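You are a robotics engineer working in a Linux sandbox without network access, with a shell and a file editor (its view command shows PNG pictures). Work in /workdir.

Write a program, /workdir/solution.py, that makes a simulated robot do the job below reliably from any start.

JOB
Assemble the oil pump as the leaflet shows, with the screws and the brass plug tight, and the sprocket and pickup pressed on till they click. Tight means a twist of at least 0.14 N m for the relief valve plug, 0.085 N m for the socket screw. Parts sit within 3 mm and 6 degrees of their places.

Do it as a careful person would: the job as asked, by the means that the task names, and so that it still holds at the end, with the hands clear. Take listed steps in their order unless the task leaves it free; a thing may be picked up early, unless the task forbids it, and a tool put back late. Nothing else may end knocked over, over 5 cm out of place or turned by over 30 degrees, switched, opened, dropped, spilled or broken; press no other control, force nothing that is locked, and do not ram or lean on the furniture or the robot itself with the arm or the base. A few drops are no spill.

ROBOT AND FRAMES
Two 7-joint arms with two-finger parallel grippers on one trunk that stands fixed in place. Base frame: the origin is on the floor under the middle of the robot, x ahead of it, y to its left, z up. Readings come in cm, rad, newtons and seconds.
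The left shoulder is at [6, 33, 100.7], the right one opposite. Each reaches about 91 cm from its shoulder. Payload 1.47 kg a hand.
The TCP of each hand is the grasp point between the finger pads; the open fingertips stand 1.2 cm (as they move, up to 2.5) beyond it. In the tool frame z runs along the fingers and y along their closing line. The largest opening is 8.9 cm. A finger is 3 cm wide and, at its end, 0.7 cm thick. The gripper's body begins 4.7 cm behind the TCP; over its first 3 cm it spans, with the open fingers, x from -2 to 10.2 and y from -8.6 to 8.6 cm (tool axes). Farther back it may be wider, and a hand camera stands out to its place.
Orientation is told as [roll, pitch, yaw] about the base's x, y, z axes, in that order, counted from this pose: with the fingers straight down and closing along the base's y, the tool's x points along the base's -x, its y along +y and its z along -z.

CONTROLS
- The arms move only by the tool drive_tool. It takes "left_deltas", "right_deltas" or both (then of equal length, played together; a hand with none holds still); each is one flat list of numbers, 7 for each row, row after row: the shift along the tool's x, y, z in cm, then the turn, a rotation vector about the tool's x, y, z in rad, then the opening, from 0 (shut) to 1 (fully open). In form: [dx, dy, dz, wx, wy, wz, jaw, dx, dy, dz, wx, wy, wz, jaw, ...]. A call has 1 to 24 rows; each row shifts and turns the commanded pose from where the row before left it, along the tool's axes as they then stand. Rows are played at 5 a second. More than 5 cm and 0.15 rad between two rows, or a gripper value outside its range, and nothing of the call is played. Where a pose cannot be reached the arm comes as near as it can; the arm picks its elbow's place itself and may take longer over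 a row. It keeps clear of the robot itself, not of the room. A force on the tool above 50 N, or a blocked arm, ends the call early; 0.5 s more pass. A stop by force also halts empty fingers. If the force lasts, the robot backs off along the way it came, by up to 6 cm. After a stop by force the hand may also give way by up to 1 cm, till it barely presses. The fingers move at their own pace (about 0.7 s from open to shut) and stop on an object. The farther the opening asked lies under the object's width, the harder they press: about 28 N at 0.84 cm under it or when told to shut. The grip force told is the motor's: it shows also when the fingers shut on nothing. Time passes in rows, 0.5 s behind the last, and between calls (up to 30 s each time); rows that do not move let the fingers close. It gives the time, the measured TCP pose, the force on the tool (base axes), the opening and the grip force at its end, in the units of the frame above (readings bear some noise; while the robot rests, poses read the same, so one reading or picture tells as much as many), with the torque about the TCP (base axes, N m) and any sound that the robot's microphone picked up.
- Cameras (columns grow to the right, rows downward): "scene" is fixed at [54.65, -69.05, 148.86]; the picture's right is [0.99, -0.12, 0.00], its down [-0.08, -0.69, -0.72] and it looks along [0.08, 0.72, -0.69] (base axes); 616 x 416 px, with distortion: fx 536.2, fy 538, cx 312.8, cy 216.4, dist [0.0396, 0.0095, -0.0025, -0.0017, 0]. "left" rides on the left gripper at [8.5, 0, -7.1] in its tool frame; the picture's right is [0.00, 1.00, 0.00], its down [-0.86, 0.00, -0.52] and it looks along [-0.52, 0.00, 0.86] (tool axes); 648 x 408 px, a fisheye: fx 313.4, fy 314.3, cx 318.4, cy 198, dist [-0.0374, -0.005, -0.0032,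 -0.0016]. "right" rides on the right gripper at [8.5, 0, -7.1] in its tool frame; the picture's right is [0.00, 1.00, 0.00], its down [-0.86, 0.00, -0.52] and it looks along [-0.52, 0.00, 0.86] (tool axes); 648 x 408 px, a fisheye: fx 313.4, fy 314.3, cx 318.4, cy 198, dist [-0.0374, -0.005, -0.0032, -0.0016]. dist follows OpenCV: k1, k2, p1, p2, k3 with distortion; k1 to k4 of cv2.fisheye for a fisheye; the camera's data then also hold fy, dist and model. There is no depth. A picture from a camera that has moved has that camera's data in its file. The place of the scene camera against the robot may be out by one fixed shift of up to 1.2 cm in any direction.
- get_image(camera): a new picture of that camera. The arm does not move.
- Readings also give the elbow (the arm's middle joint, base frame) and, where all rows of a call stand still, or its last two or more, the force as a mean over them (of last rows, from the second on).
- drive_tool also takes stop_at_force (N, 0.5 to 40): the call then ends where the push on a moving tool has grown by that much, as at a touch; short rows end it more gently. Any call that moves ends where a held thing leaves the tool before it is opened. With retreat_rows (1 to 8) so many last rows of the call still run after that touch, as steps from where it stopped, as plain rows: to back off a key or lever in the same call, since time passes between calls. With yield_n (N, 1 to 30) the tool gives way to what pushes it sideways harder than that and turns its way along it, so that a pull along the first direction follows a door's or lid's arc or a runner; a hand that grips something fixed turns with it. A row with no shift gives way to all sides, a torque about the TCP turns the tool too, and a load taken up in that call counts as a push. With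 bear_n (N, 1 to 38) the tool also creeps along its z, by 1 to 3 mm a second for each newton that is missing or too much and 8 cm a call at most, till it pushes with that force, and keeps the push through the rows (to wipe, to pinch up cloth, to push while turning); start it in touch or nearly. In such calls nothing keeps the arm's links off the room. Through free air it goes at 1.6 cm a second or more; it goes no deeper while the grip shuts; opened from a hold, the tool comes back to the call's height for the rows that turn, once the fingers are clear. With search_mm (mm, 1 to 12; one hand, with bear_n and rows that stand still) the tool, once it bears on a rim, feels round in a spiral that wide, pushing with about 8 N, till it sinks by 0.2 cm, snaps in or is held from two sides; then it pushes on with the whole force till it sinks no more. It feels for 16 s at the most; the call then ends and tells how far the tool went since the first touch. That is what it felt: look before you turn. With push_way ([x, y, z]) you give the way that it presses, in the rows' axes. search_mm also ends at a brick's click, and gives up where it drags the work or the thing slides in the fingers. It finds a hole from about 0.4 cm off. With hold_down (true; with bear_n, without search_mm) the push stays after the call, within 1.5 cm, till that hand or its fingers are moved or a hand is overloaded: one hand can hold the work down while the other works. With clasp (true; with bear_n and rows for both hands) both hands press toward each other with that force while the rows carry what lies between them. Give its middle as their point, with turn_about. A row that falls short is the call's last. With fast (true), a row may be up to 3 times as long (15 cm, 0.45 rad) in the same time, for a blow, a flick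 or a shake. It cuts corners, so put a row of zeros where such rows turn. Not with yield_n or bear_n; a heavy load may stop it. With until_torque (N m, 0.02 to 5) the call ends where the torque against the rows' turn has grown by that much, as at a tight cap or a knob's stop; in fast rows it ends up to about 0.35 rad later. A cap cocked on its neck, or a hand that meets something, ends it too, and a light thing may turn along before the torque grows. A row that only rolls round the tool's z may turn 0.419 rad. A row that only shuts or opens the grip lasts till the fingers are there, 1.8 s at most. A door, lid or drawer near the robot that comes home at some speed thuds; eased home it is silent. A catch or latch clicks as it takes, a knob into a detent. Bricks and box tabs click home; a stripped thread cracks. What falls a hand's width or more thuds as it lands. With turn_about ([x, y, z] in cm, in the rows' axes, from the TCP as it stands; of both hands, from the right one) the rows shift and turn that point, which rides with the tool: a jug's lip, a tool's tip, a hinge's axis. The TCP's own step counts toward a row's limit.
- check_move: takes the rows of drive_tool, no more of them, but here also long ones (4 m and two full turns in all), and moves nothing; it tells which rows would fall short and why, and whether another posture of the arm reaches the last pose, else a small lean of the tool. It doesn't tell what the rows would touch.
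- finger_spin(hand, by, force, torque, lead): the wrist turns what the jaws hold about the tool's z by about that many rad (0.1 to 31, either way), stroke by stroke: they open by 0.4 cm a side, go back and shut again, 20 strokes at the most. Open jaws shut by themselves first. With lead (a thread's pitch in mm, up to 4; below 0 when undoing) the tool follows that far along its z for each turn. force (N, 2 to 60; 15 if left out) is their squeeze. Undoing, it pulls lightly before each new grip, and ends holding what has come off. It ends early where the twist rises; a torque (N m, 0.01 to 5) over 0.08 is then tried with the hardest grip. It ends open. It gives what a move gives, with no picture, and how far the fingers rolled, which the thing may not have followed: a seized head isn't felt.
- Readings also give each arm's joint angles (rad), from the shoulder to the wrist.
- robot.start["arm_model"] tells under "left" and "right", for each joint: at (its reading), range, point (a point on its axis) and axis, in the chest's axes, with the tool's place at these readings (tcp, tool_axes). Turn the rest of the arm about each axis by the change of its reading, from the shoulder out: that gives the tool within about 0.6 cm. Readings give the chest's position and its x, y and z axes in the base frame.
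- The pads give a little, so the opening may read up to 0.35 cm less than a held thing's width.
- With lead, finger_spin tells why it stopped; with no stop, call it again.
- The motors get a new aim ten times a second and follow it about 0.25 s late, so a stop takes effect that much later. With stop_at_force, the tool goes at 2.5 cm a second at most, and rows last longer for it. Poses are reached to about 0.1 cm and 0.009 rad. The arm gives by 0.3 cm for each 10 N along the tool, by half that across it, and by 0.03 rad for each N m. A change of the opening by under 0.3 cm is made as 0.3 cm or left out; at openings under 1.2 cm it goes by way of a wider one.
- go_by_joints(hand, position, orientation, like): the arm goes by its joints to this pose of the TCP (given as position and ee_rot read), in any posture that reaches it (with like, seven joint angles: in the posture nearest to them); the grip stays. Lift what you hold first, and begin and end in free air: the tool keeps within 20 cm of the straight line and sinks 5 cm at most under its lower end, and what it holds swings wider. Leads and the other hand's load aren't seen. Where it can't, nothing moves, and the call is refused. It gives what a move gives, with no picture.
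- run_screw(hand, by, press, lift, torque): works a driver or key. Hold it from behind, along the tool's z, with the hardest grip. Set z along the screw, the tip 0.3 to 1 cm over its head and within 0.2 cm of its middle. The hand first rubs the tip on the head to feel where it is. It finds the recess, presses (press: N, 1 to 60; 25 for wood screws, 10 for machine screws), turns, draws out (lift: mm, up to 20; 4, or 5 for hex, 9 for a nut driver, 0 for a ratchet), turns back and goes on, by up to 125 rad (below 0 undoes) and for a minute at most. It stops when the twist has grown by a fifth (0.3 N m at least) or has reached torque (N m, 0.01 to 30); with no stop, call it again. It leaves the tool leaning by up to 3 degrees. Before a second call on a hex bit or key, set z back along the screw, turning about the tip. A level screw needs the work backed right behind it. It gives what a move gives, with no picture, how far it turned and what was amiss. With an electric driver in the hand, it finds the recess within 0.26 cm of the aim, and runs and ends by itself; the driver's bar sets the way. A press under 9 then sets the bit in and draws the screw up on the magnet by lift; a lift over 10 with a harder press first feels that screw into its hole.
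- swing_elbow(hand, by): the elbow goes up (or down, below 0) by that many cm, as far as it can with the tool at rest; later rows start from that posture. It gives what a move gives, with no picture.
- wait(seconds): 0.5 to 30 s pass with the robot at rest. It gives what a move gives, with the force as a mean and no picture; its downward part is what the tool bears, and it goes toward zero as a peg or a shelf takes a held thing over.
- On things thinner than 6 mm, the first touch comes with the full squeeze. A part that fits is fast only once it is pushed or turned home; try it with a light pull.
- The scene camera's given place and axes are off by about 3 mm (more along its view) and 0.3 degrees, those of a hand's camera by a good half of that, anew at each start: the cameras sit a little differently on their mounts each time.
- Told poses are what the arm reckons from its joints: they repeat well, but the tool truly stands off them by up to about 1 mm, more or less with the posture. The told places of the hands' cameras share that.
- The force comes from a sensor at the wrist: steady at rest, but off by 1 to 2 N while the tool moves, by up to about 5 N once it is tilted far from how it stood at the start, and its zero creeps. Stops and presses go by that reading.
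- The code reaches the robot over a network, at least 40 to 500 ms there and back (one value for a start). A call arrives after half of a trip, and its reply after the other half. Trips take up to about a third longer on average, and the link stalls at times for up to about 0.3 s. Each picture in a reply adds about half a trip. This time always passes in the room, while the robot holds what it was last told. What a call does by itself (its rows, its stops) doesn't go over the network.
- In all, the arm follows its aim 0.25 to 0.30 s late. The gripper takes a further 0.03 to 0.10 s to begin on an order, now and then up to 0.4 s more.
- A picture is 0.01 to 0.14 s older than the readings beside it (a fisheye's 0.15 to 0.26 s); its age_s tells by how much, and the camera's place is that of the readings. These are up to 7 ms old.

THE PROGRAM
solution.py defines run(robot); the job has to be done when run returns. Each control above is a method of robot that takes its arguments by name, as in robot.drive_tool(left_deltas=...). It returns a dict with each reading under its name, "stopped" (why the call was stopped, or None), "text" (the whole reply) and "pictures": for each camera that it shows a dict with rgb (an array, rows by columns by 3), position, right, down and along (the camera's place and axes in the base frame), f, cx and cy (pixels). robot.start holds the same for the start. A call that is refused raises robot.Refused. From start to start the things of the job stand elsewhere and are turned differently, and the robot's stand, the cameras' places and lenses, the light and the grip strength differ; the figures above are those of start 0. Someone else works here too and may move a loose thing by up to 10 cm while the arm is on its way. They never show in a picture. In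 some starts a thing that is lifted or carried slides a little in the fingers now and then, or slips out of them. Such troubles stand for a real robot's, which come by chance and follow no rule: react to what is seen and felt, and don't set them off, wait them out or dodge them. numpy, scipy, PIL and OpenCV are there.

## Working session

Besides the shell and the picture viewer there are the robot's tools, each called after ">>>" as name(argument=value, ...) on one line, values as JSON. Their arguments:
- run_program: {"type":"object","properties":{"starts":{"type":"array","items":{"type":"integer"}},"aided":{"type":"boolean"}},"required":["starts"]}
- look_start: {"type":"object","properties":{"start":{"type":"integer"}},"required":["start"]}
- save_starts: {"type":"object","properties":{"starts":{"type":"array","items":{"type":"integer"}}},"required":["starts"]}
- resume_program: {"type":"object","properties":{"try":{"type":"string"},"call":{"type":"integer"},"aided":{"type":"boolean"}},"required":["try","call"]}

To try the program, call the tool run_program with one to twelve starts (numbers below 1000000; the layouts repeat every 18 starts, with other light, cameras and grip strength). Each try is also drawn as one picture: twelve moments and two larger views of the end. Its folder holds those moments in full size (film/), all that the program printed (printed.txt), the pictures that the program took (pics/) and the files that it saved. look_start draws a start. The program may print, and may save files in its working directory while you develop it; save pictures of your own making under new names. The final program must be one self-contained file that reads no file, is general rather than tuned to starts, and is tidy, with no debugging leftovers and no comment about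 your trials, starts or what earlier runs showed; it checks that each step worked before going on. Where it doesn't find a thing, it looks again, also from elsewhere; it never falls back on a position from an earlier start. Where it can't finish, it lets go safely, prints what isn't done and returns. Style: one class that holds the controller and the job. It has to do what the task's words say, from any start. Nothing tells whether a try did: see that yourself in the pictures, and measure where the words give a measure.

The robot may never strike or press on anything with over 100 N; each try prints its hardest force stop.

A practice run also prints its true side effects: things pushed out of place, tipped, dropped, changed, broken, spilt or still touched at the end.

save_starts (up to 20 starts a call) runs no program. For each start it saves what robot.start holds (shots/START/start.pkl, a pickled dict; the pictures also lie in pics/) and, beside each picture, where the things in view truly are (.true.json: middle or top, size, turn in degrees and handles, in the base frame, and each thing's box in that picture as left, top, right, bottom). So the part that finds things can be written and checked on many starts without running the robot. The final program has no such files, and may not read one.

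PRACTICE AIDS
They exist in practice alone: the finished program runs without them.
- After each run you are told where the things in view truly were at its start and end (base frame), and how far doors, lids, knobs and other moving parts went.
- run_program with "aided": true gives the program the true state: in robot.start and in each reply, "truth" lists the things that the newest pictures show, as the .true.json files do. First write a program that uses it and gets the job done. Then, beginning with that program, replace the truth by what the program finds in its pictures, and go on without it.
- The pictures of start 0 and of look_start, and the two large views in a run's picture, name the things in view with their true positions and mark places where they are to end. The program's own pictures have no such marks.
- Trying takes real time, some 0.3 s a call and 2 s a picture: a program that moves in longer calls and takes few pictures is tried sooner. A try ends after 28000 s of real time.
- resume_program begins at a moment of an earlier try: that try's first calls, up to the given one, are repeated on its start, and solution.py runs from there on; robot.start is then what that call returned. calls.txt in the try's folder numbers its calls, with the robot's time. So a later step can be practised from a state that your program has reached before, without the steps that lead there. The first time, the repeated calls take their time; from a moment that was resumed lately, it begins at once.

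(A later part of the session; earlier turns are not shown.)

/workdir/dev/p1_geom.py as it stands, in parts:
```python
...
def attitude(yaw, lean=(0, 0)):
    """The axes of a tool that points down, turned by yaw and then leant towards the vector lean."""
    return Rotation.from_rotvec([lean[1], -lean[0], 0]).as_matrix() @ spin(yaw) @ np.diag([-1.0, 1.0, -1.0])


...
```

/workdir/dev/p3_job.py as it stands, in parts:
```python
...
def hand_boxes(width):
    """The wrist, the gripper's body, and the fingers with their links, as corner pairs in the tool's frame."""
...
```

>>> run_program(starts=[123,124,125,126,127,128,129,130,131,132,133,134], aided=true)

```text
start 123: the program ran to its end; ended at 1763 s after 964 calls; force stops 0; side effects: none; picture: runs/041_start123/film.png
truly, at the start (base frame, cm): pump housing middle [71.2, -2.6, 76.7], turned -77.0 degrees; dowel pin middle [59.0, 23.0, 75.9], turned -90.0 degrees; dowel pin middle [59.0, 19.0, 75.9], turned -90.0 degrees; idler spindle middle [59.0, 14.5, 76.2], turned -90.0 degrees; idler gear middle [81.1, 9.8, 75.1], turned -123.0 degrees; drive gear middle [64.0, 14.5, 78.2], turned -90.0 degrees; relief plunger middle [64.0, 23.0, 75.6], turned -90.0 degrees; relief spring middle [64.0, 19.0, 75.8], turned -90.0 degrees; pump cover middle [72.3, 25.3, 75.3], turned -74.0 degrees; socket screw middle [58.9, -18.1, 75.8], turned -90.0 degrees; socket screw middle [58.9, -21.7, 75.8], turned -90.0 degrees; socket screw middle [58.9, -25.3, 75.8], turned -90.0 degrees; socket screw middle [58.9, -28.9, 75.8], turned -90.0 degrees; relief valve plug middle [63.9, -18.7, 75.8], turned -90.0 degrees; drive sprocket middle [82.7, -6.9, 74.8], turned -66.0 degrees; oil pickup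 middle [63.9, -23.9, 77.9], turned -90.0 degrees
truly, at the end (base frame, cm): pump housing middle [60.7, -2.1, 76.7], turned -97.0 degrees; dowel pin middle [61.4, 3.6, 77.6], turned -106.0 degrees; dowel pin middle [60.3, -5.2, 77.6], turned -97.0 degrees; idler spindle middle [60.7, -2.4, 75.8], turned -90.0 degrees; idler gear middle [60.7, -2.4, 76.3], turned 82.0 degrees; drive gear middle [61.0, 0.8, 77.9], turned -76.0 degrees; pump cover middle [60.9, -0.8, 78.7], turned -97.0 degrees; socket screw middle [62.8, -5.4, 77.7], turned -115.0 degrees; socket screw middle [58.9, 3.8, 77.7], turned -114.0 degrees; socket screw middle [63.9, 3.2, 77.7], turned -121.0 degrees; socket screw middle [57.9, -4.8, 77.7], turned -121.0 degrees; relief valve plug middle [60.1, -7.3, 79.7], turned -152.0 degrees; drive sprocket middle [61.0, 0.8, 81.0], turned 169.0 degrees; oil pickup middle [58.6, -2.0, 80.8], turned -97.0 degrees; t-handle hex key middle [75.5, -26.4, 79.7], turned -90.0 degrees; yellow scrap tray middle [72.5, 45.5, 75.5], turned -90.0 degrees
ALL DONE []

start 124: the program ran to its end; ended at 1876 s after 955 calls; force stops 0; side effects: none; picture: runs/041_start124/film.png
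truly, at the start (base frame, cm): pump housing middle [73.9, -1.5, 76.7], turned -112.0 degrees; dowel pin middle [59.0, 23.0, 75.9], turned -90.0 degrees; dowel pin middle [59.0, 19.0, 75.9], turned -90.0 degrees; idler spindle middle [59.0, 14.5, 76.2], turned -90.0 degrees; idler gear middle [60.4, 4.2, 75.1], turned -65.0 degrees; drive gear middle [64.0, 14.5, 78.2], turned -90.0 degrees; relief plunger middle [64.0, 23.0, 75.6], turned -90.0 degrees; relief spring middle [64.0, 19.0, 75.8], turned -90.0 degrees; pump cover middle [74.0, 23.3, 75.3], turned -99.0 degrees; socket screw middle [58.9, -18.1, 75.8], turned -90.0 degrees; socket screw middle [58.9, -21.7, 75.8], turned -90.0 degrees; socket screw middle [58.9, -25.3, 75.8], turned -90.0 degrees; socket screw middle [58.9, -28.9, 75.8], turned -90.0 degrees; relief valve plug middle [63.9, -18.7, 75.8], turned -90.0 degrees; drive sprocket middle [61.0, -3.4, 74.8], turned -91.0 degrees; oil pickup middle [63.9, -23.9, 77.9], turned -90.0 degrees
truly, at the end (base frame, cm): pump housing middle [60.7, -3.1, 76.7], turned -96.0 degrees; dowel pin middle [61.3, 2.7, 77.6], turned -86.0 degrees; dowel pin middle [60.4, -6.1, 77.6], turned -96.0 degrees; idler spindle middle [60.7, -3.3, 75.8], turned -95.0 degrees; idler gear middle [60.7, -3.3, 76.3], turned -60.0 degrees; drive gear middle [61.0, -0.1, 77.9], turned -79.0 degrees; pump cover middle [60.8, -1.7, 78.7], turned -96.0 degrees; socket screw middle [62.9, -6.3, 77.7], turned -112.0 degrees; socket screw middle [63.8, 2.3, 77.7], turned -121.0 degrees; socket screw middle [57.9, -5.8, 77.7], turned -109.0 degrees; relief valve plug middle [60.2, -8.3, 79.7], turned -147.0 degrees; drive sprocket middle [61.0, -0.1, 81.0], turned -3.0 degrees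; oil pickup middle [58.6, -2.9, 80.8], turned -96.0 degrees; t-handle hex key middle [75.5, -26.3, 79.7], turned -90.0 degrees; yellow scrap tray middle [72.5, 45.5, 75.5], turned -90.0 degrees; pad pin middle [59.0, 60.7, 75.9], turned 0.0 degrees
ALL DONE []

start 125: the program ran to its end; ended at 2068 s after 1300 calls; force stops 0; side effects: none; picture: runs/041_start125/film.png
truly, at the start (base frame, cm): pump housing middle [72.9, -2.2, 76.7], turned -116.0 degrees; dowel pin middle [59.0, 23.0, 75.9], turned -90.0 degrees; dowel pin middle [59.0, 19.0, 75.9], turned -90.0 degrees; idler spindle middle [59.0, 14.5, 76.2], turned -90.0 degrees; idler gear middle [70.8, 13.9, 75.1], turned -82.0 degrees; drive gear middle [64.0, 14.5, 78.2], turned -90.0 degrees; relief plunger middle [64.0, 23.0, 75.6], turned -90.0 degrees; relief spring middle [64.0, 19.0, 75.8], turned -90.0 degrees; pump cover middle [78.0, 24.1, 75.3], turned -52.0 degrees; socket screw middle [58.9, -18.1, 75.8], turned -90.0 degrees; socket screw middle [58.9, -21.7, 75.8], turned -90.0 degrees; socket screw middle [58.9, -25.3, 75.8], turned -90.0 degrees; socket screw middle [58.9, -28.9, 75.8], turned -90.0 degrees; relief valve plug middle [63.9, -18.7, 75.8], turned -90.0 degrees; drive sprocket middle [75.6, -17.9, 74.8], turned -83.0 degrees; oil pickup middle [63.9, -23.9, 77.9], turned -90.0 degrees
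truly, at the end (base frame, cm): pump housing middle [60.7, -2.5, 76.7], turned -95.0 degrees; dowel pin middle [61.2, 3.3, 77.6], turned -94.0 degrees; dowel pin middle [60.5, -5.5, 77.6], turned -95.0 degrees; idler spindle middle [60.7, -2.7, 75.8], turned -90.0 degrees; idler gear middle [60.7, -2.7, 76.3], turned 160.0 degrees; drive gear middle [60.9, 0.5, 77.9], turned -79.0 degrees; pump cover middle [60.8, -1.1, 78.7], turned -95.0 degrees; socket screw middle [63.0, -5.6, 77.7], turned -108.0 degrees; socket screw middle [63.7, 3.0, 77.7], turned -115.0 degrees; socket screw middle [58.0, -5.2, 77.7], turned -114.0 degrees; relief valve plug middle [60.3, -7.7, 79.7], turned 50.0 degrees; drive sprocket middle [60.9, 0.5, 81.0], turned 148.0 degrees; oil pickup middle [58.6, -2.3, 80.8], turned -95.0 degrees; yellow scrap tray middle [72.5, 45.5, 75.5], turned -90.0 degrees
ALL DONE ['press on the sprocket: there is no room to grip the sprocket (923)', 'press on the sprocket: there is no room to grip the sprocket (990)', 'press on the sprocket: there is no room to grip the sprocket (1061)', 'press on the sprocket: there is no room to grip the sprocket (1130)', 'press on the sprocket: there is no room to grip the sprocket (1202)']

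start 126: the program ran to its end; ended at 1608 s after 934 calls; force stops 0; side effects: none; picture: runs/041_start126/film.png
truly, at the start (base frame, cm): pump housing middle [72.6, -1.0, 76.7], turned -119.0 degrees; dowel pin middle [59.0, 23.0, 75.9], turned -90.0 degrees; dowel pin middle [59.0, 19.0, 75.9], turned -90.0 degrees; idler spindle middle [59.0, 14.5, 76.2], turned -90.0 degrees; idler gear middle [72.1, 12.6, 75.1], turned -88.0 degrees; drive gear middle [64.0, 14.5, 78.2], turned -90.0 degrees; relief plunger middle [64.0, 23.0, 75.6], turned -90.0 degrees; relief spring middle [64.0, 19.0, 75.8], turned -90.0 degrees; pump cover middle [72.6, 22.9, 75.3], turned -86.0 degrees; socket screw middle [58.9, -18.1, 75.8], turned -90.0 degrees; socket screw middle [58.9, -21.7, 75.8], turned -90.0 degrees; socket screw middle [58.9, -25.3, 75.8], turned -90.0 degrees; socket screw middle [58.9, -28.9, 75.8], turned -90.0 degrees; relief valve plug middle [63.9, -18.7, 75.8], turned -90.0 degrees; drive sprocket middle [59.4, -1.8, 74.8], turned -130.0 degrees; oil pickup middle [63.9, -23.9, 77.9], turned -90.0 degrees
truly, at the end (base frame, cm): pump housing middle [60.2, -2.4, 76.7], turned -94.0 degrees; dowel pin middle [60.5, 3.4, 77.6], turned -94.0 degrees; dowel pin middle [59.9, -5.4, 77.6], turned -100.0 degrees; idler spindle middle [60.1, -2.6, 75.8], turned -96.0 degrees; idler gear middle [60.2, -2.6, 76.3], turned 121.0 degrees; drive gear middle [60.4, 0.6, 77.9], turned -75.0 degrees; pump cover middle [60.2, -1.0, 78.7], turned -94.0 degrees; socket screw middle [62.4, -5.5, 77.7], turned -113.0 degrees; socket screw middle [63.0, 3.1, 77.7], turned -113.0 degrees; socket screw middle [57.5, -5.1, 77.7], turned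 -114.0 degrees; relief valve plug middle [59.8, -7.6, 79.7], turned -149.0 degrees; drive sprocket middle [60.4, 0.6, 81.0], turned 99.0 degrees; oil pickup middle [58.0, -2.2, 80.8], turned -94.0 degrees; t-handle hex key middle [75.5, -26.3, 79.7], turned -90.0 degrees; yellow scrap tray middle [72.5, 45.5, 75.5], turned -90.0 degrees
ALL DONE []

start 127: the program ran to its end; ended at 1044 s after 537 calls; force stops 0; side effects: none; picture: runs/041_start127/film.png
truly, at the start (base frame, cm): pump housing middle [70.2, -1.7, 76.7], turned -85.0 degrees; dowel pin middle [59.0, 23.0, 75.9], turned -90.0 degrees; dowel pin middle [59.0, 19.0, 75.9], turned -90.0 degrees; idler spindle middle [59.0, 14.5, 76.2], turned -90.0 degrees; idler gear middle [80.3, -0.6, 75.1], turned -87.0 degrees; drive gear middle [64.0, 14.5, 78.2], turned -90.0 degrees; relief plunger middle [64.0, 23.0, 75.6], turned -90.0 degrees; relief spring middle [64.0, 19.0, 75.8], turned -90.0 degrees; pump cover middle [83.4, 10.1, 75.3], turned -77.0 degrees; socket screw middle [58.9, -18.1, 75.8], turned -90.0 degrees; socket screw middle [58.9, -21.7, 75.8], turned -90.0 degrees; socket screw middle [58.9, -25.3, 75.8], turned -90.0 degrees; socket screw middle [58.9, -28.9, 75.8], turned -90.0 degrees; relief valve plug middle [63.9, -18.7, 75.8], turned -90.0 degrees; drive sprocket middle [73.1, -12.6, 74.8], turned -81.0 degrees; oil pickup middle [63.9, -23.9, 77.9], turned -90.0 degrees
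truly, at the end (base frame, cm): pump housing middle [61.1, 2.2, 76.7], turned -93.0 degrees; dowel pin middle [61.0, 9.9, 74.4], turned -37.0 degrees; dowel pin middle [61.0, -0.9, 77.6], turned -93.0 degrees; idler spindle middle [61.1, 1.9, 75.8], turned -93.0 degrees; idler gear middle [61.1, 1.9, 76.3], turned -126.0 degrees; drive gear middle [61.3, 5.2, 77.9], turned 141.0 degrees; relief plunger middle [64.0, 23.0, 75.6], turned -90.0 degrees; relief spring middle [64.0, 19.0, 75.8], turned -90.0 degrees; pump cover middle [83.4, 10.1, 75.3], turned -77.0 degrees; socket screw middle [58.9, -18.1, 75.8], turned -90.0 degrees; socket screw middle [58.9, -21.7, 75.8], turned -90.0 degrees; socket screw middle [58.9, -25.3, 75.8], turned -90.0 degrees; socket screw middle [58.9, -28.9, 75.8], turned -90.0 degrees; relief valve plug middle [63.9, -18.7, 75.8], turned -90.0 degrees; drive sprocket middle [73.1, -12.6, 74.8], turned -81.0 degrees; oil pickup middle [63.9, -23.9, 77.9], turned -90.0 degrees
FAIL ['fit the drive gear: the drive gear slipped out of the left hand (164)', 'fit dowel 2: the dowel slipped out of the left hand (341)', 'fit dowel 2: the dowel lies where no hand gets at it (381)', 'fit dowel 2: the dowel lies where no hand gets at it (420)', 'fit dowel 2: the dowel lies where no hand gets at it (459)', 'fit dowel 2: the dowel lies where no hand gets at it (498)', 'fit dowel 2: the dowel lies where no hand gets at it (537)']

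start 128: the program ran to its end; ended at 1707 s after 915 calls; force stops 0; side effects: none; picture: runs/041_start128/film.png
truly, at the start (base frame, cm): pump housing middle [68.6, -2.0, 76.7], turned -67.0 degrees; dowel pin middle [59.0, 23.0, 75.9], turned -90.0 degrees; dowel pin middle [59.0, 19.0, 75.9], turned -90.0 degrees; idler spindle middle [59.0, 14.5, 76.2], turned -90.0 degrees; idler gear middle [72.8, 14.1, 75.1], turned -69.0 degrees; drive gear middle [64.0, 14.5, 78.2], turned -90.0 degrees; relief plunger middle [64.0, 23.0, 75.6], turned -90.0 degrees; relief spring middle [64.0, 19.0, 75.8], turned -90.0 degrees; pump cover middle [82.3, 11.9, 75.3], turned -91.0 degrees; socket screw middle [58.9, -18.1, 75.8], turned -90.0 degrees; socket screw middle [58.9, -21.7, 75.8], turned -90.0 degrees; socket screw middle [58.9, -25.3, 75.8], turned -90.0 degrees; socket screw middle [58.9, -28.9, 75.8], turned -90.0 degrees; relief valve plug middle [63.9, -18.7, 75.8], turned -90.0 degrees; drive sprocket middle [69.7, -17.0, 74.8], turned -107.0 degrees; oil pickup middle [63.9, -23.9, 77.9], turned -90.0 degrees
truly, at the end (base frame, cm): pump housing middle [60.9, -2.8, 76.7], turned -94.0 degrees; dowel pin middle [61.2, 3.0, 77.6], turned -103.0 degrees; dowel pin middle [60.7, -5.8, 77.6], turned -102.0 degrees; idler spindle middle [60.9, -3.1, 75.8], turned -90.0 degrees; idler gear middle [60.9, -3.1, 76.3], turned -59.0 degrees; drive gear middle [61.1, 0.2, 77.9], turned -75.0 degrees; pump cover middle [61.0, -1.4, 78.7], turned -94.0 degrees; socket screw middle [63.1, -5.9, 77.7], turned -110.0 degrees; socket screw middle [63.7, 2.7, 77.7], turned -114.0 degrees; socket screw middle [58.2, -5.6, 77.7],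 turned -107.0 degrees; relief valve plug middle [60.5, -8.0, 79.7], turned -148.0 degrees; drive sprocket middle [61.1, 0.2, 81.0], turned 100.0 degrees; oil pickup middle [58.8, -2.7, 80.8], turned -93.0 degrees; t-handle hex key middle [75.4, -26.3, 79.7], turned -90.0 degrees; yellow scrap tray middle [72.5, 45.5, 75.5], turned -90.0 degrees
ALL DONE []

start 129: the program ran to its end; ended at 1964 s after 1057 calls; force stops 1, the hardest at 50 N; side effects: op key is still touched; picture: runs/041_start129/film.png
truly, at the start (base frame, cm): pump housing middle [69.2, -1.1, 76.7], turned -57.0 degrees; dowel pin middle [59.0, 23.0, 75.9], turned -90.0 degrees; dowel pin middle [59.0, 19.0, 75.9], turned -90.0 degrees; idler spindle middle [59.0, 14.5, 76.2], turned -90.0 degrees; idler gear middle [73.4, 10.5, 75.1], turned -96.0 degrees; drive gear middle [64.0, 14.5, 78.2], turned -90.0 degrees; relief plunger middle [64.0, 23.0, 75.6], turned -90.0 degrees; relief spring middle [64.0, 19.0, 75.8], turned -90.0 degrees; pump cover middle [72.4, 21.1, 75.3], turned -84.0 degrees; socket screw middle [58.9, -18.1, 75.8], turned -90.0 degrees; socket screw middle [58.9, -21.7, 75.8], turned -90.0 degrees; socket screw middle [58.9, -25.3, 75.8], turned -90.0 degrees; socket screw middle [58.9, -28.9, 75.8], turned -90.0 degrees; relief valve plug middle [63.9, -18.7, 75.8], turned -90.0 degrees; drive sprocket middle [75.4, -16.2, 74.8], turned -91.0 degrees; oil pickup middle [63.9, -23.9, 77.9], turned -90.0 degrees
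truly, at the end (base frame, cm): pump housing middle [60.3, -2.3, 76.7], turned -92.0 degrees; dowel pin middle [60.4, 3.4, 77.6], turned -86.0 degrees; dowel pin middle [60.2, -5.4, 77.6], turned -88.0 degrees; idler spindle middle [60.3, -2.6, 75.8], turned -91.0 degrees; idler gear middle [60.3, -2.6, 76.3], turned -94.0 degrees; drive gear middle [60.4, 0.6, 77.9], turned -73.0 degrees; pump cover middle [60.3, -1.0, 78.7], turned -92.0 degrees; socket screw middle [58.0, 3.4, 77.7], turned -105.0 degrees; socket screw middle [63.0, 3.2, 77.7], turned -109.0 degrees; relief valve plug middle [60.1, -7.6, 79.7], turned -143.0 degrees; drive sprocket middle [79.4, -17.5, 74.8], turned -79.0 degrees; oil pickup middle [63.9, -23.9, 77.9], turned -90.0 degrees; t-handle hex key middle [75.6, -26.5, 79.7], turned -92.0 degrees; pump leaflet middle [93.9, -0.1, 87.3], turned -83.0 degrees; yellow scrap tray middle [72.5, 45.5, 75.5], turned -90.0 degrees; pad pin middle [59.0, 60.7, 75.9], turned 0.0 degrees
FAIL ['press on the sprocket: the sprocket slipped out of the right hand (905)', 'press on the sprocket: the right arm fell short of its aim (949)', 'press on the sprocket: the right arm fell short of its aim (969)', 'press on the sprocket: the right arm fell short of its aim (989)', 'press on the sprocket: the right hand met something on its way down (1016)', 'press on the sprocket: the right arm fell short of its aim (1057)']

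start 130: the program ran to its end; ended at 2376 s after 1224 calls; force stops 0; side effects: none; picture: runs/041_start130/film.png
truly, at the start (base frame, cm): pump housing middle [74.3, -2.7, 76.7], turned -114.0 degrees; dowel pin middle [59.0, 23.0, 75.9], turned -90.0 degrees; dowel pin middle [59.0, 19.0, 75.9], turned -90.0 degrees; idler spindle middle [59.0, 14.5, 76.2], turned -90.0 degrees; idler gear middle [64.7, 5.0, 75.1], turned -96.0 degrees; drive gear middle [64.0, 14.5, 78.2], turned -90.0 degrees; relief plunger middle [64.0, 22.9, 75.6], turned -84.0 degrees; relief spring middle [64.0, 19.0, 75.8], turned -90.0 degrees; pump cover middle [77.3, 24.7, 75.3], turned -75.0 degrees; socket screw middle [58.9, -18.1, 75.8], turned -90.0 degrees; socket screw middle [58.9, -21.7, 75.8], turned -90.0 degrees; socket screw middle [58.9, -25.3, 75.8], turned -90.0 degrees; socket screw middle [58.9, -28.9, 75.8], turned -90.0 degrees; relief valve plug middle [63.9, -18.7, 75.8], turned -90.0 degrees; drive sprocket middle [64.3, -3.2, 74.8], turned -121.0 degrees; oil pickup middle [63.9, -23.9, 77.9], turned -90.0 degrees
truly, at the end (base frame, cm): pump housing middle [60.7, -3.0, 76.7], turned -96.0 degrees; dowel pin middle [61.3, 2.7, 77.6], turned -97.0 degrees; dowel pin middle [60.3, -6.0, 77.6], turned -108.0 degrees; idler spindle middle [60.7, -3.2, 75.8], turned -90.0 degrees; idler gear middle [60.6, -3.2, 76.3], turned -95.0 degrees; drive gear middle [61.0, 0.0, 77.9], turned -150.0 degrees; pump cover middle [60.8, -1.6, 78.7], turned -96.0 degrees; socket screw middle [62.8, -6.2, 77.7], turned -112.0 degrees; socket screw middle [63.8, 2.4, 77.7], turned -114.0 degrees; socket screw middle [57.9, -5.6, 77.7],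 turned -121.0 degrees; relief valve plug middle [60.1, -8.2, 79.7], turned -145.0 degrees; drive sprocket middle [61.0, 0.0, 81.0], turned 123.0 degrees; oil pickup middle [58.6, -2.8, 80.8], turned -96.0 degrees; t-handle hex key middle [75.5, -26.7, 79.7], turned -91.0 degrees; yellow scrap tray middle [72.5, 45.5, 75.5], turned -90.0 degrees
ALL DONE ['fit the drive gear: the drive gear slipped out of the left hand (189)', 'fit the drive gear: the drive gear slipped out of the left hand (277)', 'fit the spring: the spring slipped out of the left hand (499)']

start 131: the program ran to its end; ended at 1890 s after 1039 calls; force stops 0; side effects: none; picture: runs/041_start131/film.png
truly, at the start (base frame, cm): pump housing middle [73.8, -2.3, 76.7], turned -95.0 degrees; dowel pin middle [59.0, 23.0, 75.9], turned -90.0 degrees; dowel pin middle [59.0, 19.0, 75.9], turned -90.0 degrees; idler spindle middle [59.0, 14.5, 76.2], turned -90.0 degrees; idler gear middle [61.2, 3.8, 75.1], turned -72.0 degrees; drive gear middle [64.0, 14.5, 78.2], turned -90.0 degrees; relief plunger middle [64.0, 23.0, 75.6], turned -90.0 degrees; relief spring middle [64.0, 19.0, 75.8], turned -90.0 degrees; pump cover middle [75.7, 25.5, 75.3], turned -57.0 degrees; socket screw middle [58.9, -18.1, 75.8], turned -90.0 degrees; socket screw middle [58.9, -21.7, 75.8], turned -90.0 degrees; socket screw middle [58.9, -25.3, 75.8], turned -90.0 degrees; socket screw middle [58.9, -28.9, 75.8], turned -90.0 degrees; relief valve plug middle [63.9, -18.7, 75.8], turned -90.0 degrees; drive sprocket middle [79.5, -16.2, 74.8], turned -108.0 degrees; oil pickup middle [63.9, -23.9, 77.9], turned -90.0 degrees
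truly, at the end (base frame, cm): pump housing middle [61.2, -2.8, 76.7], turned -98.0 degrees; dowel pin middle [62.0, 2.8, 77.6], turned -88.0 degrees; dowel pin middle [60.7, -5.9, 77.6], turned -89.0 degrees; idler spindle middle [61.1, -3.1, 75.8], turned -87.0 degrees; idler gear middle [61.1, -3.1, 76.3], turned 124.0 degrees; drive gear middle [61.6, 0.1, 77.9], turned -84.0 degrees; pump cover middle [61.3, -1.5, 78.7], turned -98.0 degrees; socket screw middle [63.3, -6.1, 77.7], turned -115.0 degrees; socket screw middle [64.4, 2.4, 77.7], turned -118.0 degrees; socket screw middle [58.3, -5.4, 77.7], turned -136.0 degrees; relief valve plug middle [60.5, -8.0, 79.7], turned -171.0 degrees; drive sprocket middle [61.6, 0.1, 81.0], turned 144.0 degrees; oil pickup middle [59.1, -2.6, 80.8], turned -97.0 degrees; t-handle hex key middle [75.3, -26.8, 79.7], turned -90.0 degrees; yellow scrap tray middle [72.5, 45.5, 75.5], turned -90.0 degrees; pad pin middle [59.0, 60.7, 75.9], turned 0.0 degrees
ALL DONE ['fit dowel 2: the dowel slipped out of the left hand (246)']

start 132: the program ran to its end; ended at 1816 s after 976 calls; force stops 0; side effects: none; picture: runs/041_start132/film.png
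truly, at the start (base frame, cm): pump housing middle [74.0, -4.7, 76.7], turned -86.0 degrees; dowel pin middle [59.0, 23.0, 75.9], turned -90.0 degrees; dowel pin middle [59.0, 19.0, 75.9], turned -90.0 degrees; idler spindle middle [59.0, 14.5, 76.2], turned -90.0 degrees; idler gear middle [65.0, 0.6, 75.1], turned -95.0 degrees; drive gear middle [64.0, 14.5, 78.2], turned -90.0 degrees; relief plunger middle [64.0, 23.0, 75.6], turned -90.0 degrees; relief spring middle [64.0, 19.0, 75.8], turned -90.0 degrees; pump cover middle [87.3, 19.1, 75.3], turned -57.0 degrees; socket screw middle [58.9, -18.1, 75.8], turned -90.0 degrees; socket screw middle [58.9, -21.7, 75.8], turned -90.0 degrees; socket screw middle [58.9, -25.3, 75.8], turned -90.0 degrees; socket screw middle [58.9, -28.9, 75.8], turned -90.0 degrees; relief valve plug middle [63.9, -18.7, 75.8], turned -90.0 degrees; drive sprocket middle [73.5, -17.6, 74.8], turned -97.0 degrees; oil pickup middle [63.9, -23.9, 77.9], turned -90.0 degrees
truly, at the end (base frame, cm): pump housing middle [60.9, -2.8, 76.7], turned -98.0 degrees; dowel pin middle [61.6, 3.0, 77.6], turned -110.0 degrees; dowel pin middle [60.4, -5.8, 77.6], turned -109.0 degrees; idler spindle middle [60.8, -3.0, 75.8], turned -98.0 degrees; idler gear middle [60.8, -3.1, 76.3], turned 117.0 degrees; drive gear middle [61.3, 0.2, 77.9], turned -80.0 degrees; pump cover middle [61.0, -1.4, 78.7], turned -98.0 degrees; socket screw middle [63.0, -6.0, 77.7], turned -115.0 degrees; socket screw middle [59.1, 3.2, 77.7], turned -112.0 degrees; socket screw middle [64.1, 2.5, 77.7], turned -131.0 degrees; socket screw middle [58.0, -5.4, 77.7], turned -117.0 degrees; relief valve plug middle [60.2, -8.0, 79.7], turned -152.0 degrees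; drive sprocket middle [61.3, 0.2, 81.0], turned 148.0 degrees; oil pickup middle [58.8, -2.5, 80.8], turned -97.0 degrees; t-handle hex key middle [75.5, -26.3, 79.7], turned -90.0 degrees; yellow scrap tray middle [72.5, 45.5, 75.5], turned -90.0 degrees
ALL DONE []

start 133: the program ran to its end; ended at 1675 s after 960 calls; force stops 0; side effects: none; picture: runs/041_start133/film.png
truly, at the start (base frame, cm): pump housing middle [71.3, -4.3, 76.7], turned -69.0 degrees; dowel pin middle [59.0, 23.0, 75.9], turned -90.0 degrees; dowel pin middle [59.0, 19.0, 75.9], turned -90.0 degrees; idler spindle middle [59.0, 14.5, 76.2], turned -90.0 degrees; idler gear middle [64.4, 7.8, 75.1], turned -120.0 degrees; drive gear middle [64.0, 14.5, 78.2], turned -90.0 degrees; relief plunger middle [64.0, 23.0, 75.6], turned -90.0 degrees; relief spring middle [64.0, 19.0, 75.8], turned -90.0 degrees; pump cover middle [81.2, 20.9, 75.3], turned -101.0 degrees; socket screw middle [58.9, -18.1, 75.8], turned -90.0 degrees; socket screw middle [58.9, -21.7, 75.8], turned -90.0 degrees; socket screw middle [58.9, -25.3, 75.8], turned -90.0 degrees; socket screw middle [58.9, -28.9, 75.8], turned -90.0 degrees; relief valve plug middle [63.9, -18.7, 75.8], turned -90.0 degrees; drive sprocket middle [60.6, -12.7, 74.8], turned -100.0 degrees; oil pickup middle [63.9, -23.9, 77.9], turned -90.0 degrees
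truly, at the end (base frame, cm): pump housing middle [60.7, -2.5, 76.7], turned -90.0 degrees; dowel pin middle [60.7, 3.3, 77.6], turned -81.0 degrees; dowel pin middle [60.7, -5.5, 77.6], turned -90.0 degrees; idler spindle middle [60.7, -2.7, 75.8], turned -90.0 degrees; idler gear middle [60.7, -2.7, 76.3], turned 89.0 degrees; drive gear middle [60.7, 0.5, 77.9], turned -70.0 degrees; pump cover middle [60.7, -1.1, 78.7], turned -90.0 degrees; socket screw middle [63.2, -5.4, 77.7], turned -103.0 degrees; socket screw middle [63.2, 3.2, 77.7], turned -110.0 degrees; socket screw middle [58.2, -5.4, 77.7], turned -114.0 degrees; relief valve plug middle [60.7, -7.7, 79.7], turned -147.0 degrees; drive sprocket middle [60.7, 0.5, 81.0], turned -25.0 degrees; oil pickup middle [58.6, -2.5, 80.8], turned -90.0 degrees; t-handle hex key middle [75.6, -26.7, 79.7], turned -79.0 degrees; yellow scrap tray middle [72.5, 45.5, 75.5], turned -90.0 degrees
ALL DONE []

start 134: the program ran to its end; ended at 1624 s after 973 calls; force stops 0; side effects: none; picture: runs/041_start134/film.png
truly, at the start (base frame, cm): pump housing middle [67.2, 0.6, 76.7], turned -83.0 degrees; dowel pin middle [59.0, 23.0, 75.9], turned -90.0 degrees; dowel pin middle [59.0, 19.0, 75.9], turned -90.0 degrees; idler spindle middle [59.0, 14.5, 76.2], turned -90.0 degrees; idler gear middle [75.9, 9.4, 75.1], turned -83.0 degrees; drive gear middle [64.0, 14.5, 78.2], turned -90.0 degrees; relief plunger middle [64.0, 23.0, 75.6], turned -90.0 degrees; relief spring middle [64.0, 19.0, 75.8], turned -90.0 degrees; pump cover middle [72.3, 27.0, 75.3], turned -70.0 degrees; socket screw middle [58.9, -18.1, 75.8], turned -90.0 degrees; socket screw middle [58.9, -21.7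, 75.8], turned -90.0 degrees; socket screw middle [58.9, -25.3, 75.8], turned -90.0 degrees; socket screw middle [58.9, -28.9, 75.8], turned -90.0 degrees; relief valve plug middle [63.9, -18.7, 75.8], turned -90.0 degrees; drive sprocket middle [79.4, -17.1, 74.8], turned -116.0 degrees; oil pickup middle [63.9, -23.9, 77.9], turned -90.0 degrees
truly, at the end (base frame, cm): pump housing middle [60.3, -2.2, 76.7], turned -92.0 degrees; dowel pin middle [60.5, 3.5, 77.6], turned -85.0 degrees; dowel pin middle [60.2, -5.3, 77.6], turned -104.0 degrees; idler spindle middle [60.3, -2.5, 75.8], turned -90.0 degrees; idler gear middle [60.3, -2.5, 76.3], turned 124.0 degrees; drive gear middle [60.4, 0.7, 77.9], turned -74.0 degrees; pump cover middle [60.4, -0.9, 78.7], turned -92.0 degrees; socket screw middle [62.7, -5.3, 77.7], turned -116.0 degrees; socket screw middle [58.0, 3.5, 77.7], turned -110.0 degrees; socket screw middle [63.0, 3.3, 77.7], turned -109.0 degrees; socket screw middle [57.7, -5.1, 77.7], turned -103.0 degrees; relief valve plug middle [60.1, -7.5, 79.7], turned -145.0 degrees; drive sprocket middle [60.4, 0.7, 81.0], turned 128.0 degrees; oil pickup middle [58.2, -2.2, 80.8], turned -92.0 degrees; t-handle hex key middle [75.3, -26.3, 79.7], turned -80.0 degrees; yellow scrap tray middle [72.5, 45.5, 75.5], turned -90.0 degrees
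ALL DONE []
```

```bash
cd /workdir/dev && cat kl.sh && W=220 ./kl.sh 041_start125 "press on the sprocket" 70 0
```

```text
#!/bin/bash
# kl.sh run from-step max skip : compact log from a step on
grep -v "match\[\|MOVED\|touch $\|== mark\|   plan right\|   plan left" /workdir/runs/$1*/log.txt | sed 's/  */ /g; s/the commanded pose.*//; s/\[(.run.*//; s/np.float64//g' | awk -v n="## $2" 'index($0,n)==1{on=1} on' | sed -E 's/^ stroke \[ ?(-?[0-9.]+) +(-?[0-9.]+) +(-?[0-9.]+) ?\] \[[^]]*\]/@\3/; s/^ true\[([0-9]+) [0-9]+s\] [a-z ]+(\[[^]]*\]) tilt ([0-9]+).*/@T\1\2t\3/; s/^ gauge \[.* (-?[0-9.]+) ?\]/@g\1/; s/^ inspect (\[[^]]*\]).*/@i\1/; s/^ press [0-9]+ [0-9.]+ ([-0-9.]+) -> ([-0-9.]+).*/@p\2/; s/^ \[[0-9]+ [0-9]+s\].*torque grew.*/@STOP/' | awk '/^@/{printf " %s", substr($0,2); f=1; next} {if(f)print ""; f=0; print}' | cut -c1-${W:-600} | tail -n +${4:-1} | head -${3:-40}
## press on the sprocket
 grip right sprocket 2.2 [0.25 0.29 0.44] [-1.47 0.01 3.32]
 T880[ 0.08 -0.1 -0.19]t0
 grip right sprocket 2.2 [-0.14 0.18 0.43] [-1.46 -0.01 3.35]
 T899[ 0.14 -0.12 -0.14]t0
 grip right sprocket 2.2 [0.02 0.05 0.16] [-1.48 0. 3.21]
 T916[ 0.14 -0.18 -0.1 ]t0
!! press on the sprocket: there is no room to grip the sprocket (923) 
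 grip right sprocket 2.2 [0.29 0.53 0.4 ] [-1.46 -0. 3.29]
 T949[ 0.1 -0.07 -0.18]t0
 grip right sprocket 2.2 [-0.05 0.62 0.37] [-1.44 -0. 3.36]
 T966[ 0.09 -0.16 -0.16]t0
 grip right sprocket 2.2 [-0.1 0.41 0.29] [-1.45 -0. 3.37]
 T983[ 0.11 -0.12 -0.16]t0
!! press on the sprocket: there is no room to grip the sprocket (990) 
 grip right sprocket 2.2 [0.03 0.11 0.48] [-1.48 -0. 3.35]
 T1019[ 0.16 -0.12 -0.15]t0
 grip right sprocket 2.2 [0.03 0.41 0.56] [-1.47 0. 3.33]
 T1036[ 0.13 -0.12 -0.12]t0
 grip right sprocket 2.2 [0.25 0.06 0.59] [-1.39 0. 3.28]
 T1054[ 0.05 -0.15 -0.19]t0
!! press on the sprocket: there is no room to grip the sprocket (1061) 
 grip right sprocket 2.2 [0.01 0.49 0.38] [-1.49 0. 3.29]
 T1087[ 0.14 -0.16 -0.2 ]t0
 grip right sprocket 2.2 [0.4 0.13 0.83] [-1.5 0.01 3.32]
 T1106[ 0.02 -0.14 -0.18]t0
 grip right sprocket 2.2 [-0.04 0.25 0.63] [-1.4 0. 3.26]
 T1123[ 0.19 -0.16 -0.08]t0
!! press on the sprocket: there is no room to grip the sprocket (1130) 
 grip right sprocket 2.2 [0. 0.26 0.35] [-1.4 -0. 3.31]
 T1158[ 0.12 -0.18 -0.14]t1
 grip right sprocket 2.2 [-0.1 0.38 0.65] [-1.49 0. 3.39]
 T1175[ 0.16 -0.14 -0.23]t0
 grip right sprocket 2.2 [-0.21 0.27 0.61] [-1.49 0. 3.31]
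 T1195[ 0.08 -0.14 -0.15]t0
!! press on the sprocket: there is no room to grip the sprocket (1202) 
 grip right sprocket 2.13 [-0.06 0.14 0.95] [ 0. -0. 3.04]
 T1228[ 0.01 0.09 -0.17]t0 i[0. 0.04 2.98] T1232[-0.07 -0.12 -0.05]t1 p6.44
 inserted housing 0.96 of 1.05 calls 11 [-0.03 -0.04]
 [1257 2008s] drive_tool {'heard': 'snap'}
 p7.89
 excess 0.09
## press in the pickup
 grip right pickup 3.4 [0.24 0.29 0.72] [ 0.07 -0.02 8.03]
 T1271[ 0.06 -0.02 -0.12]t1
 inserted housing 1.10 of 1.15 calls 5 [-0.01 -0.02]
 [1290 2054s] drive_tool {'heard': 'snap'}
 p10.10
 excess 0.10
## take the hands clear
ALL DONE
```

```bash
cd /workdir/dev && W=260 ./kl.sh 041_start129 "press on the sprocket" 110 0
```

```text
## press on the sprocket
 grip right sprocket 2.2 [ 0.11 -0.55 0.73] [-1.08 0. 3.29]
 T886[ 0.06 -0.02 -0.08]t0
 grip right sprocket 2.2 [-0.07 -0.29 0.99] [-0.03 0. 3.17]
 T904[-0.01 0.11 -0.11]t0
 [905 1689s] drive_tool stopped in row 5 (right hand): the held thing left the tool 
!! press on the sprocket: the sprocket slipped out of the right hand (905) 
 round[927] sprocket [ 73.16 -15.9 75. ] 0.91 [ 73.04 -16.04 74.5 ] tilt 0 TRUE ([73.1, -16.1, 74.8], 0)
 round[937] sprocket [ 73.04 -16.04 74.5 ] 0.91 [ 73.02 -16.04 74.5 ] tilt 0 TRUE ([73.1, -16.1, 74.8], 0)
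 travel right [ 79.06 -17.41 79.89] -0.51 [ 0.42 -0.13] at [ 79.33 -17.19 81.05] ((-3.441995283614193), array([ 0.42, -0.14])) [0.571, 0.983, -0.468, 1.258, 0.194, 0.6, 0.527]
!! press on the sprocket: the right arm fell short of its aim (949) 
 travel right [ 79.49 -17.53 79.79] -0.51 [ 0.25 -0.08] at [ 79.75 -17.47 80.97] ((-3.4435988982893555), array([ 0.26, -0.08])) [0.312, 1.056, -0.134, 0.962, -0.038, 0.899, 0.583]
!! press on the sprocket: the right arm fell short of its aim (969) 
 travel right [ 79.5 -17.53 79.79] -0.51 [ 0.25 -0.08] at [ 79.71 -17.46 80.96] ((-3.4388746265974928), array([ 0.26, -0.08])) [0.309, 1.051, -0.126, 0.969, -0.049, 0.894, 0.581]
!! press on the sprocket: the right arm fell short of its aim (989) 
 [1012 1878s] drive_tool stopped in row 2 (right hand): the arm was blocked (hand on something outside) 
!! press on the sprocket: the right hand met something on its way down (1016) 
 round[1038] sprocket [ 79.41 -17.5 75. ] 0.88 [ 79.36 -17.48 74.5 ] tilt 0 TRUE ([79.4, -17.5, 74.8], 0)
 round[1048] sprocket [ 79.36 -17.48 74.5 ] 0.87 [ 79.35 -17.53 74.5 ] tilt 0 TRUE ([79.4, -17.5, 74.8], 0)
 travel right [ 79.47 -17.52 79.79] -0.51 [ 0.25 -0.08] at [ 79.59 -17.3 80.79] ((-3.449598898289354), array([ 0.26, -0.09])) [0.29, 1.049, -0.084, 0.972, -0.098, 0.894, 0.616]
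!! press on the sprocket: the right arm fell short of its aim (1057) 
FAIL
```

```bash
cd /workdir/dev && grep -A400 "## press on the sprocket" ../runs/041_start129/log.txt | grep "match\|plan\|MOVED\|!!" | cut -c1-150 | head -40; echo; grep -A400 "## press on the sprocket" ../runs/041_start125/log.txt | grep "match\|plan\|MOVED\|!!" | cut -c1-150 | head -30; ls ../runs/041_start129 | tail -40 | tr '\n' ' '
```

```text
    plan right sprocket -184.0 [15. -1.] False
    match[879] sprocket 1.0 [ 75.37 -16.2   73.89   0.2 ] 0.76 1.13
    plan right sprocket -184.0 [15. -1.] False
    plan right sprocket -184.0 [15. -1.] False
    plan right sprocket -184.0 [15. -1.] False
    match[894] sprocket 1.0 [ 73.17 -15.9   73.89   0.2 ] 0.81 1.18
    plan right sprocket -63.0 [-0.  0.] True
    match[897] sprocket 1.0 [ 73.13 -15.94  73.89   0.2 ] 0.91 1.26
    plan right sprocket -63.0 [-0.  0.] True
    plan right sprocket -63.0 [-0.  0.] True
    plan right sprocket -63.0 [-0.  0.] True
!! press on the sprocket: the sprocket slipped out of the right hand (905) [('run', 1889), ('fit_sprocket', 1700), ('fetch', 1071), ('shift', 672), ('
    match[915] housing 1.0 [60.32 -0.95 73.81 -1.61] 0.79 1.12
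    match[939] sprocket 1.0 [ 73.02 -16.06  73.89   0.21] 0.95 1.32
    plan right sprocket -63.0 [-0.  0.] True
    match[945] sprocket 1.0 [ 73.89 -16.17  73.89   0.08] 0.09 0.13
    match[945] sprocket 11.0 [ 79.37 -17.52  73.89  -0.04] 0.79 0.91
    plan right sprocket -197.0 [24. -7.] False
    plan right sprocket -197.0 [24. -7.] False
    plan right sprocket -197.0 [24. -7.] False
    match[948] sprocket 1.0 [ 79.38 -17.51  73.89  -0.04] 0.90 1.23
    plan right sprocket -197.0 [24. -7.] False
    plan right sprocket -197.0 [24. -7.] False
    plan right sprocket -197.0 [24. -7.] False
!! press on the sprocket: the right arm fell short of its aim (949) [('run', 1889), ('fit_sprocket', 1700), ('fetch', 1069), ('take_loose', 1032), ('t
    match[959] housing 1.0 [60.31 -0.94 73.83 -1.61] 0.78 1.13
    match[962] sprocket 1.0 [ 79.35 -17.48  73.89  -0.04] 0.97 1.26
    plan right sprocket -197.0 [14. -4.] False
    match[968] sprocket 1.0 [ 79.37 -17.49  73.89  -0.04] 0.86 1.20
    plan right sprocket -197.0 [14. -4.] False
    plan right sprocket -197.0 [14. -4.] False
    plan right sprocket -197.0 [14. -4.] False
!! press on the sprocket: the right arm fell short of its aim (969) [('run', 1889), ('fit_sprocket', 1700), ('fetch', 1069), ('take_loose', 1032), ('t
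    match[979] housing 1.0 [60.31 -0.94 73.85 -1.61] 0.83 1.20
    match[982] sprocket 1.0 [ 79.36 -17.49  73.89  -0.04] 0.84 1.13
    plan right sprocket -197.0 [14. -4.] False
    match[988] sprocket 1.0 [ 79.38 -17.49  73.89  -0.04] 0.86 1.20
    plan right sprocket -197.0 [14. -4.] False
    plan right sprocket -197.0 [14. -4.] False
    plan right sprocket -197.0 [14. -4.] False

    plan right sprocket -206.0 [ 34. -17.] False
    match[873] sprocket 1.0 [ 75.61 -17.99  73.82   0.33] 0.94 1.26
    plan right sprocket -206.0 [ 34. -17.] False
    plan right sprocket -206.0 [ 34. -17.] False
    plan right sprocket -206.0 [ 34. -17.] False
    match[887] sprocket 1.0 [ 73.98 -18.92  73.82   0.34] 0.94 1.26
    plan right sprocket -206.0 [ 34. -16.] False
    match[890] sprocket 1.0 [ 73.98 -18.92  73.82   0.34] 0.92 1.24
    plan right sprocket -206.0 [ 34. -16.] False
    plan right sprocket -206.0 [ 34. -16.] False
    plan right sprocket -206.0 [ 34. -16.] False
    match[906] sprocket 1.0 [ 73.99 -18.9   73.82   0.34] 0.98 1.33
    plan right sprocket -206.0 [ 34. -16.] False
    match[909] sprocket 1.0 [ 73.98 -18.88  73.82   0.34] 0.95 1.29
    plan right sprocket -206.0 [ 34. -17.] False
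    plan right sprocket -206.0 [ 34. -17.] False
    plan right sprocket -206.0 [ 34. -17.] False
    match[923] sprocket 1.0 [ 74.   -18.96  73.82   0.34] 0.94 1.27
!! press on the sprocket: there is no room to grip the sprocket (923) [('run', 1889), ('fit_sprocket', 1700), ('fetch', 1075)]
    match[933] housing 1.0 [60.78 -1.14 73.75 -1.66] 0.69 1.03
    match[936] sprocket 1.0 [ 73.94 -18.89  73.82   0.34] 0.87 1.19
    plan right sprocket -206.0 [ 34. -16.] False
    match[942] sprocket 1.0 [ 74.01 -18.96  73.82   0.34] 0.89 1.17
    plan right sprocket -205.0 [ 34. -16.] False
    plan right sprocket -205.0 [ 34. -16.] False
    plan right sprocket -205.0 [ 34. -16.] False
    match[956] sprocket 1.0 [ 74.   -18.94  73.82   0.35] 0.94 1.26
    plan right sprocket -205.0 [ 34. -16.] False
    match[959] sprocket 1.0 [ 73.98 -18.92  73.82   0.34] 0.90 1.20
    plan right sprocket -205.0 [ 34. -16.] False
v0780_grip key.pkl v0788_key.pkl v0791_key.pkl v0807_key.pkl v0828_key.pkl v0846_key.pkl v0864_key.pkl v0879_.pkl v0886_grip sprocket.pkl v0894_.pkl v0897_.pkl v0904_grip sprocket.pkl v0915_.pkl v0921_round17 sprocket.pkl v0924_round17 sprocket.pkl v0927_round17 sprocket.pkl v0931_round9 sprocket.pkl v0934_round9 sprocket.pkl v0937_round9 sprocket.pkl v0939_.pkl v0945_.pkl v0948_.pkl v0959_.pkl v0962_.pkl v0968_.pkl v0979_.pkl v0982_.pkl v0988_.pkl v0999_.pkl v1002_.pkl v1008_.pkl v1026_.pkl v1032_round17 sprocket.pkl v1035_round17 sprocket.pkl v1038_round17 sprocket.pkl v1042_round9 sprocket.pkl v1045_round9 sprocket.pkl v1048_round9 sprocket.pkl v1050_.pkl v1056_.pkl 
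```

View /workdir/runs/041_start129/film.png

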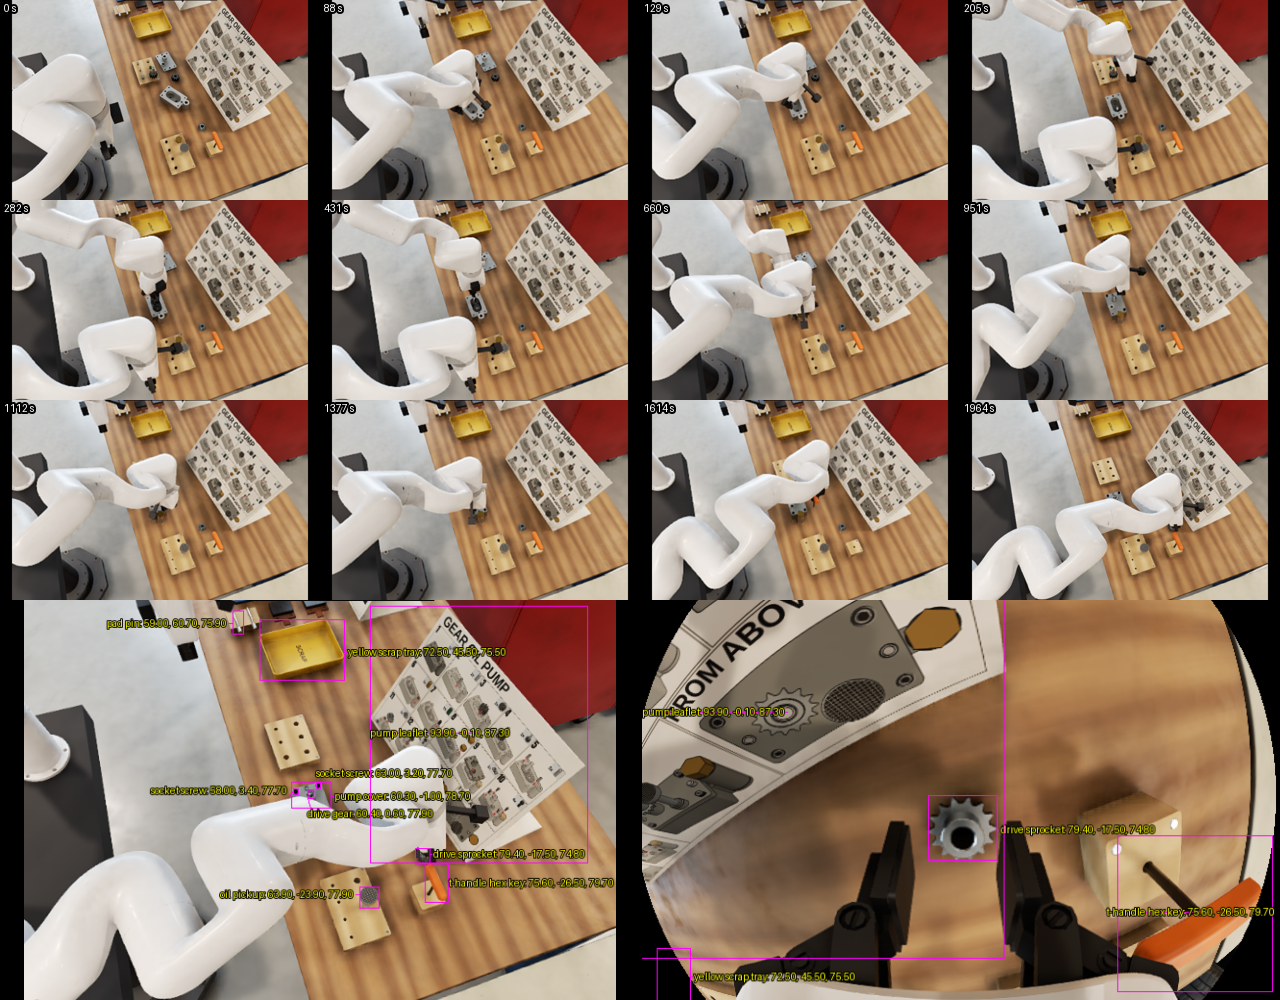

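```bash
cd /workdir/dev && cat > t.py <<'EOF'
from dv import *
for tcp,yaw,lean in (([79.33,-17.19,81.05],-3.442,[0.42,-0.14]),([79.75,-17.47,80.97],-3.4436,[0.26,-0.08]),([79.59,-17.3,80.79],-3.4496,[0.26,-0.09])):
    T=attitude(yaw,lean)
    for x in (72,75.5,79.1):
        print(x,[((np.array([x,-26.5+dy,z])-tcp)@T).round(1) for dy,z in ((0.8,84.9),(0,84.9),(0.8,83.3))])
    print()
print(hand_boxes(3.5))
EOF
python3 t.py; sed -n 946,950p ../runs/041_start129/calls.txt | cut -c1-200; ls ../runs/041_start129/film
```

```text
72 [array([-2.4, 10.3, -5.3]), array([-2.2, 11.1, -5.2]), array([-3.1, 10.3, -3.9])]
75.5 [array([ 0.6,  9.3, -3.9]), array([ 0.8, 10.1, -3.8]), array([-0.1,  9.3, -2.4])]
79.1 [array([ 3.7,  8.2, -2.4]), array([ 3.9,  9. , -2.3]), array([ 3. ,  8.2, -1. ])]

72 [array([-3.7, 10.2, -5.1]), array([-3.5, 10.9, -5.1]), array([-4.1, 10.2, -3.6])]
75.5 [array([-0.5,  9.1, -4.2]), array([-0.3,  9.9, -4.2]), array([-0.9,  9.1, -2.7])]
79.1 [array([ 2.8,  8. , -3.3]), array([ 3. ,  8.8, -3.2]), array([ 2.4,  8. , -1.8])]

72 [array([-3.4, 10.3, -5.2]), array([-3.2, 11.1, -5.1]), array([-3.8, 10.3, -3.6])]
75.5 [array([-0.2,  9.3, -4.3]), array([ 0. , 10. , -4.2]), array([-0.6,  9.3, -2.7])]
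79.1 [array([ 3.1,  8.2, -3.3]), array([ 3.3,  8.9, -3.3]), array([ 2.7,  8.2, -1.8])]

[([-4.4, -4.4, -20.0], [4.4, 4.4, -7.7]), ([-2.0, -5.95, -7.7], [10.2, 5.95, -4.7]), ([-1.5, 1.75, np.float64(-1.7660787639127493)], [1.5, 2.45, np.float64(2.433921236087251)]), (array([-1.5  , -1.75 , -1.766]), array([ 1.5  , -2.45 ,  2.434])), ([-1.3, 2.25, -4.7], [1.3, 3.25, np.float64(1.1839212360872509)]), (array([-1.3 , -2.25, -4.7 ]), array([ 1.3  , -3.25 ,  1.184])), ([-1.9, 2.15, -4.7], [1.9, 5.95, np.float64(-1.366078763912749)]), (array([-1.9 , -2.15, -4.7 ]), array([ 1.9  , -5.95 , -1.366]))]
946 1778.8 s drive_tool
947 1780.1 s wait
948 1780.3 s get_image
949 1782.2 s drive_tool
950 1783.4 s wait
00_0s.png
01_88s.png
02_129s.png
03_205s.png
04_282s.png
05_431s.png
06_660s.png
07_951s.png
08_1112s.png
09_1377s.png
10_1614s.png
11_1964s.png
```

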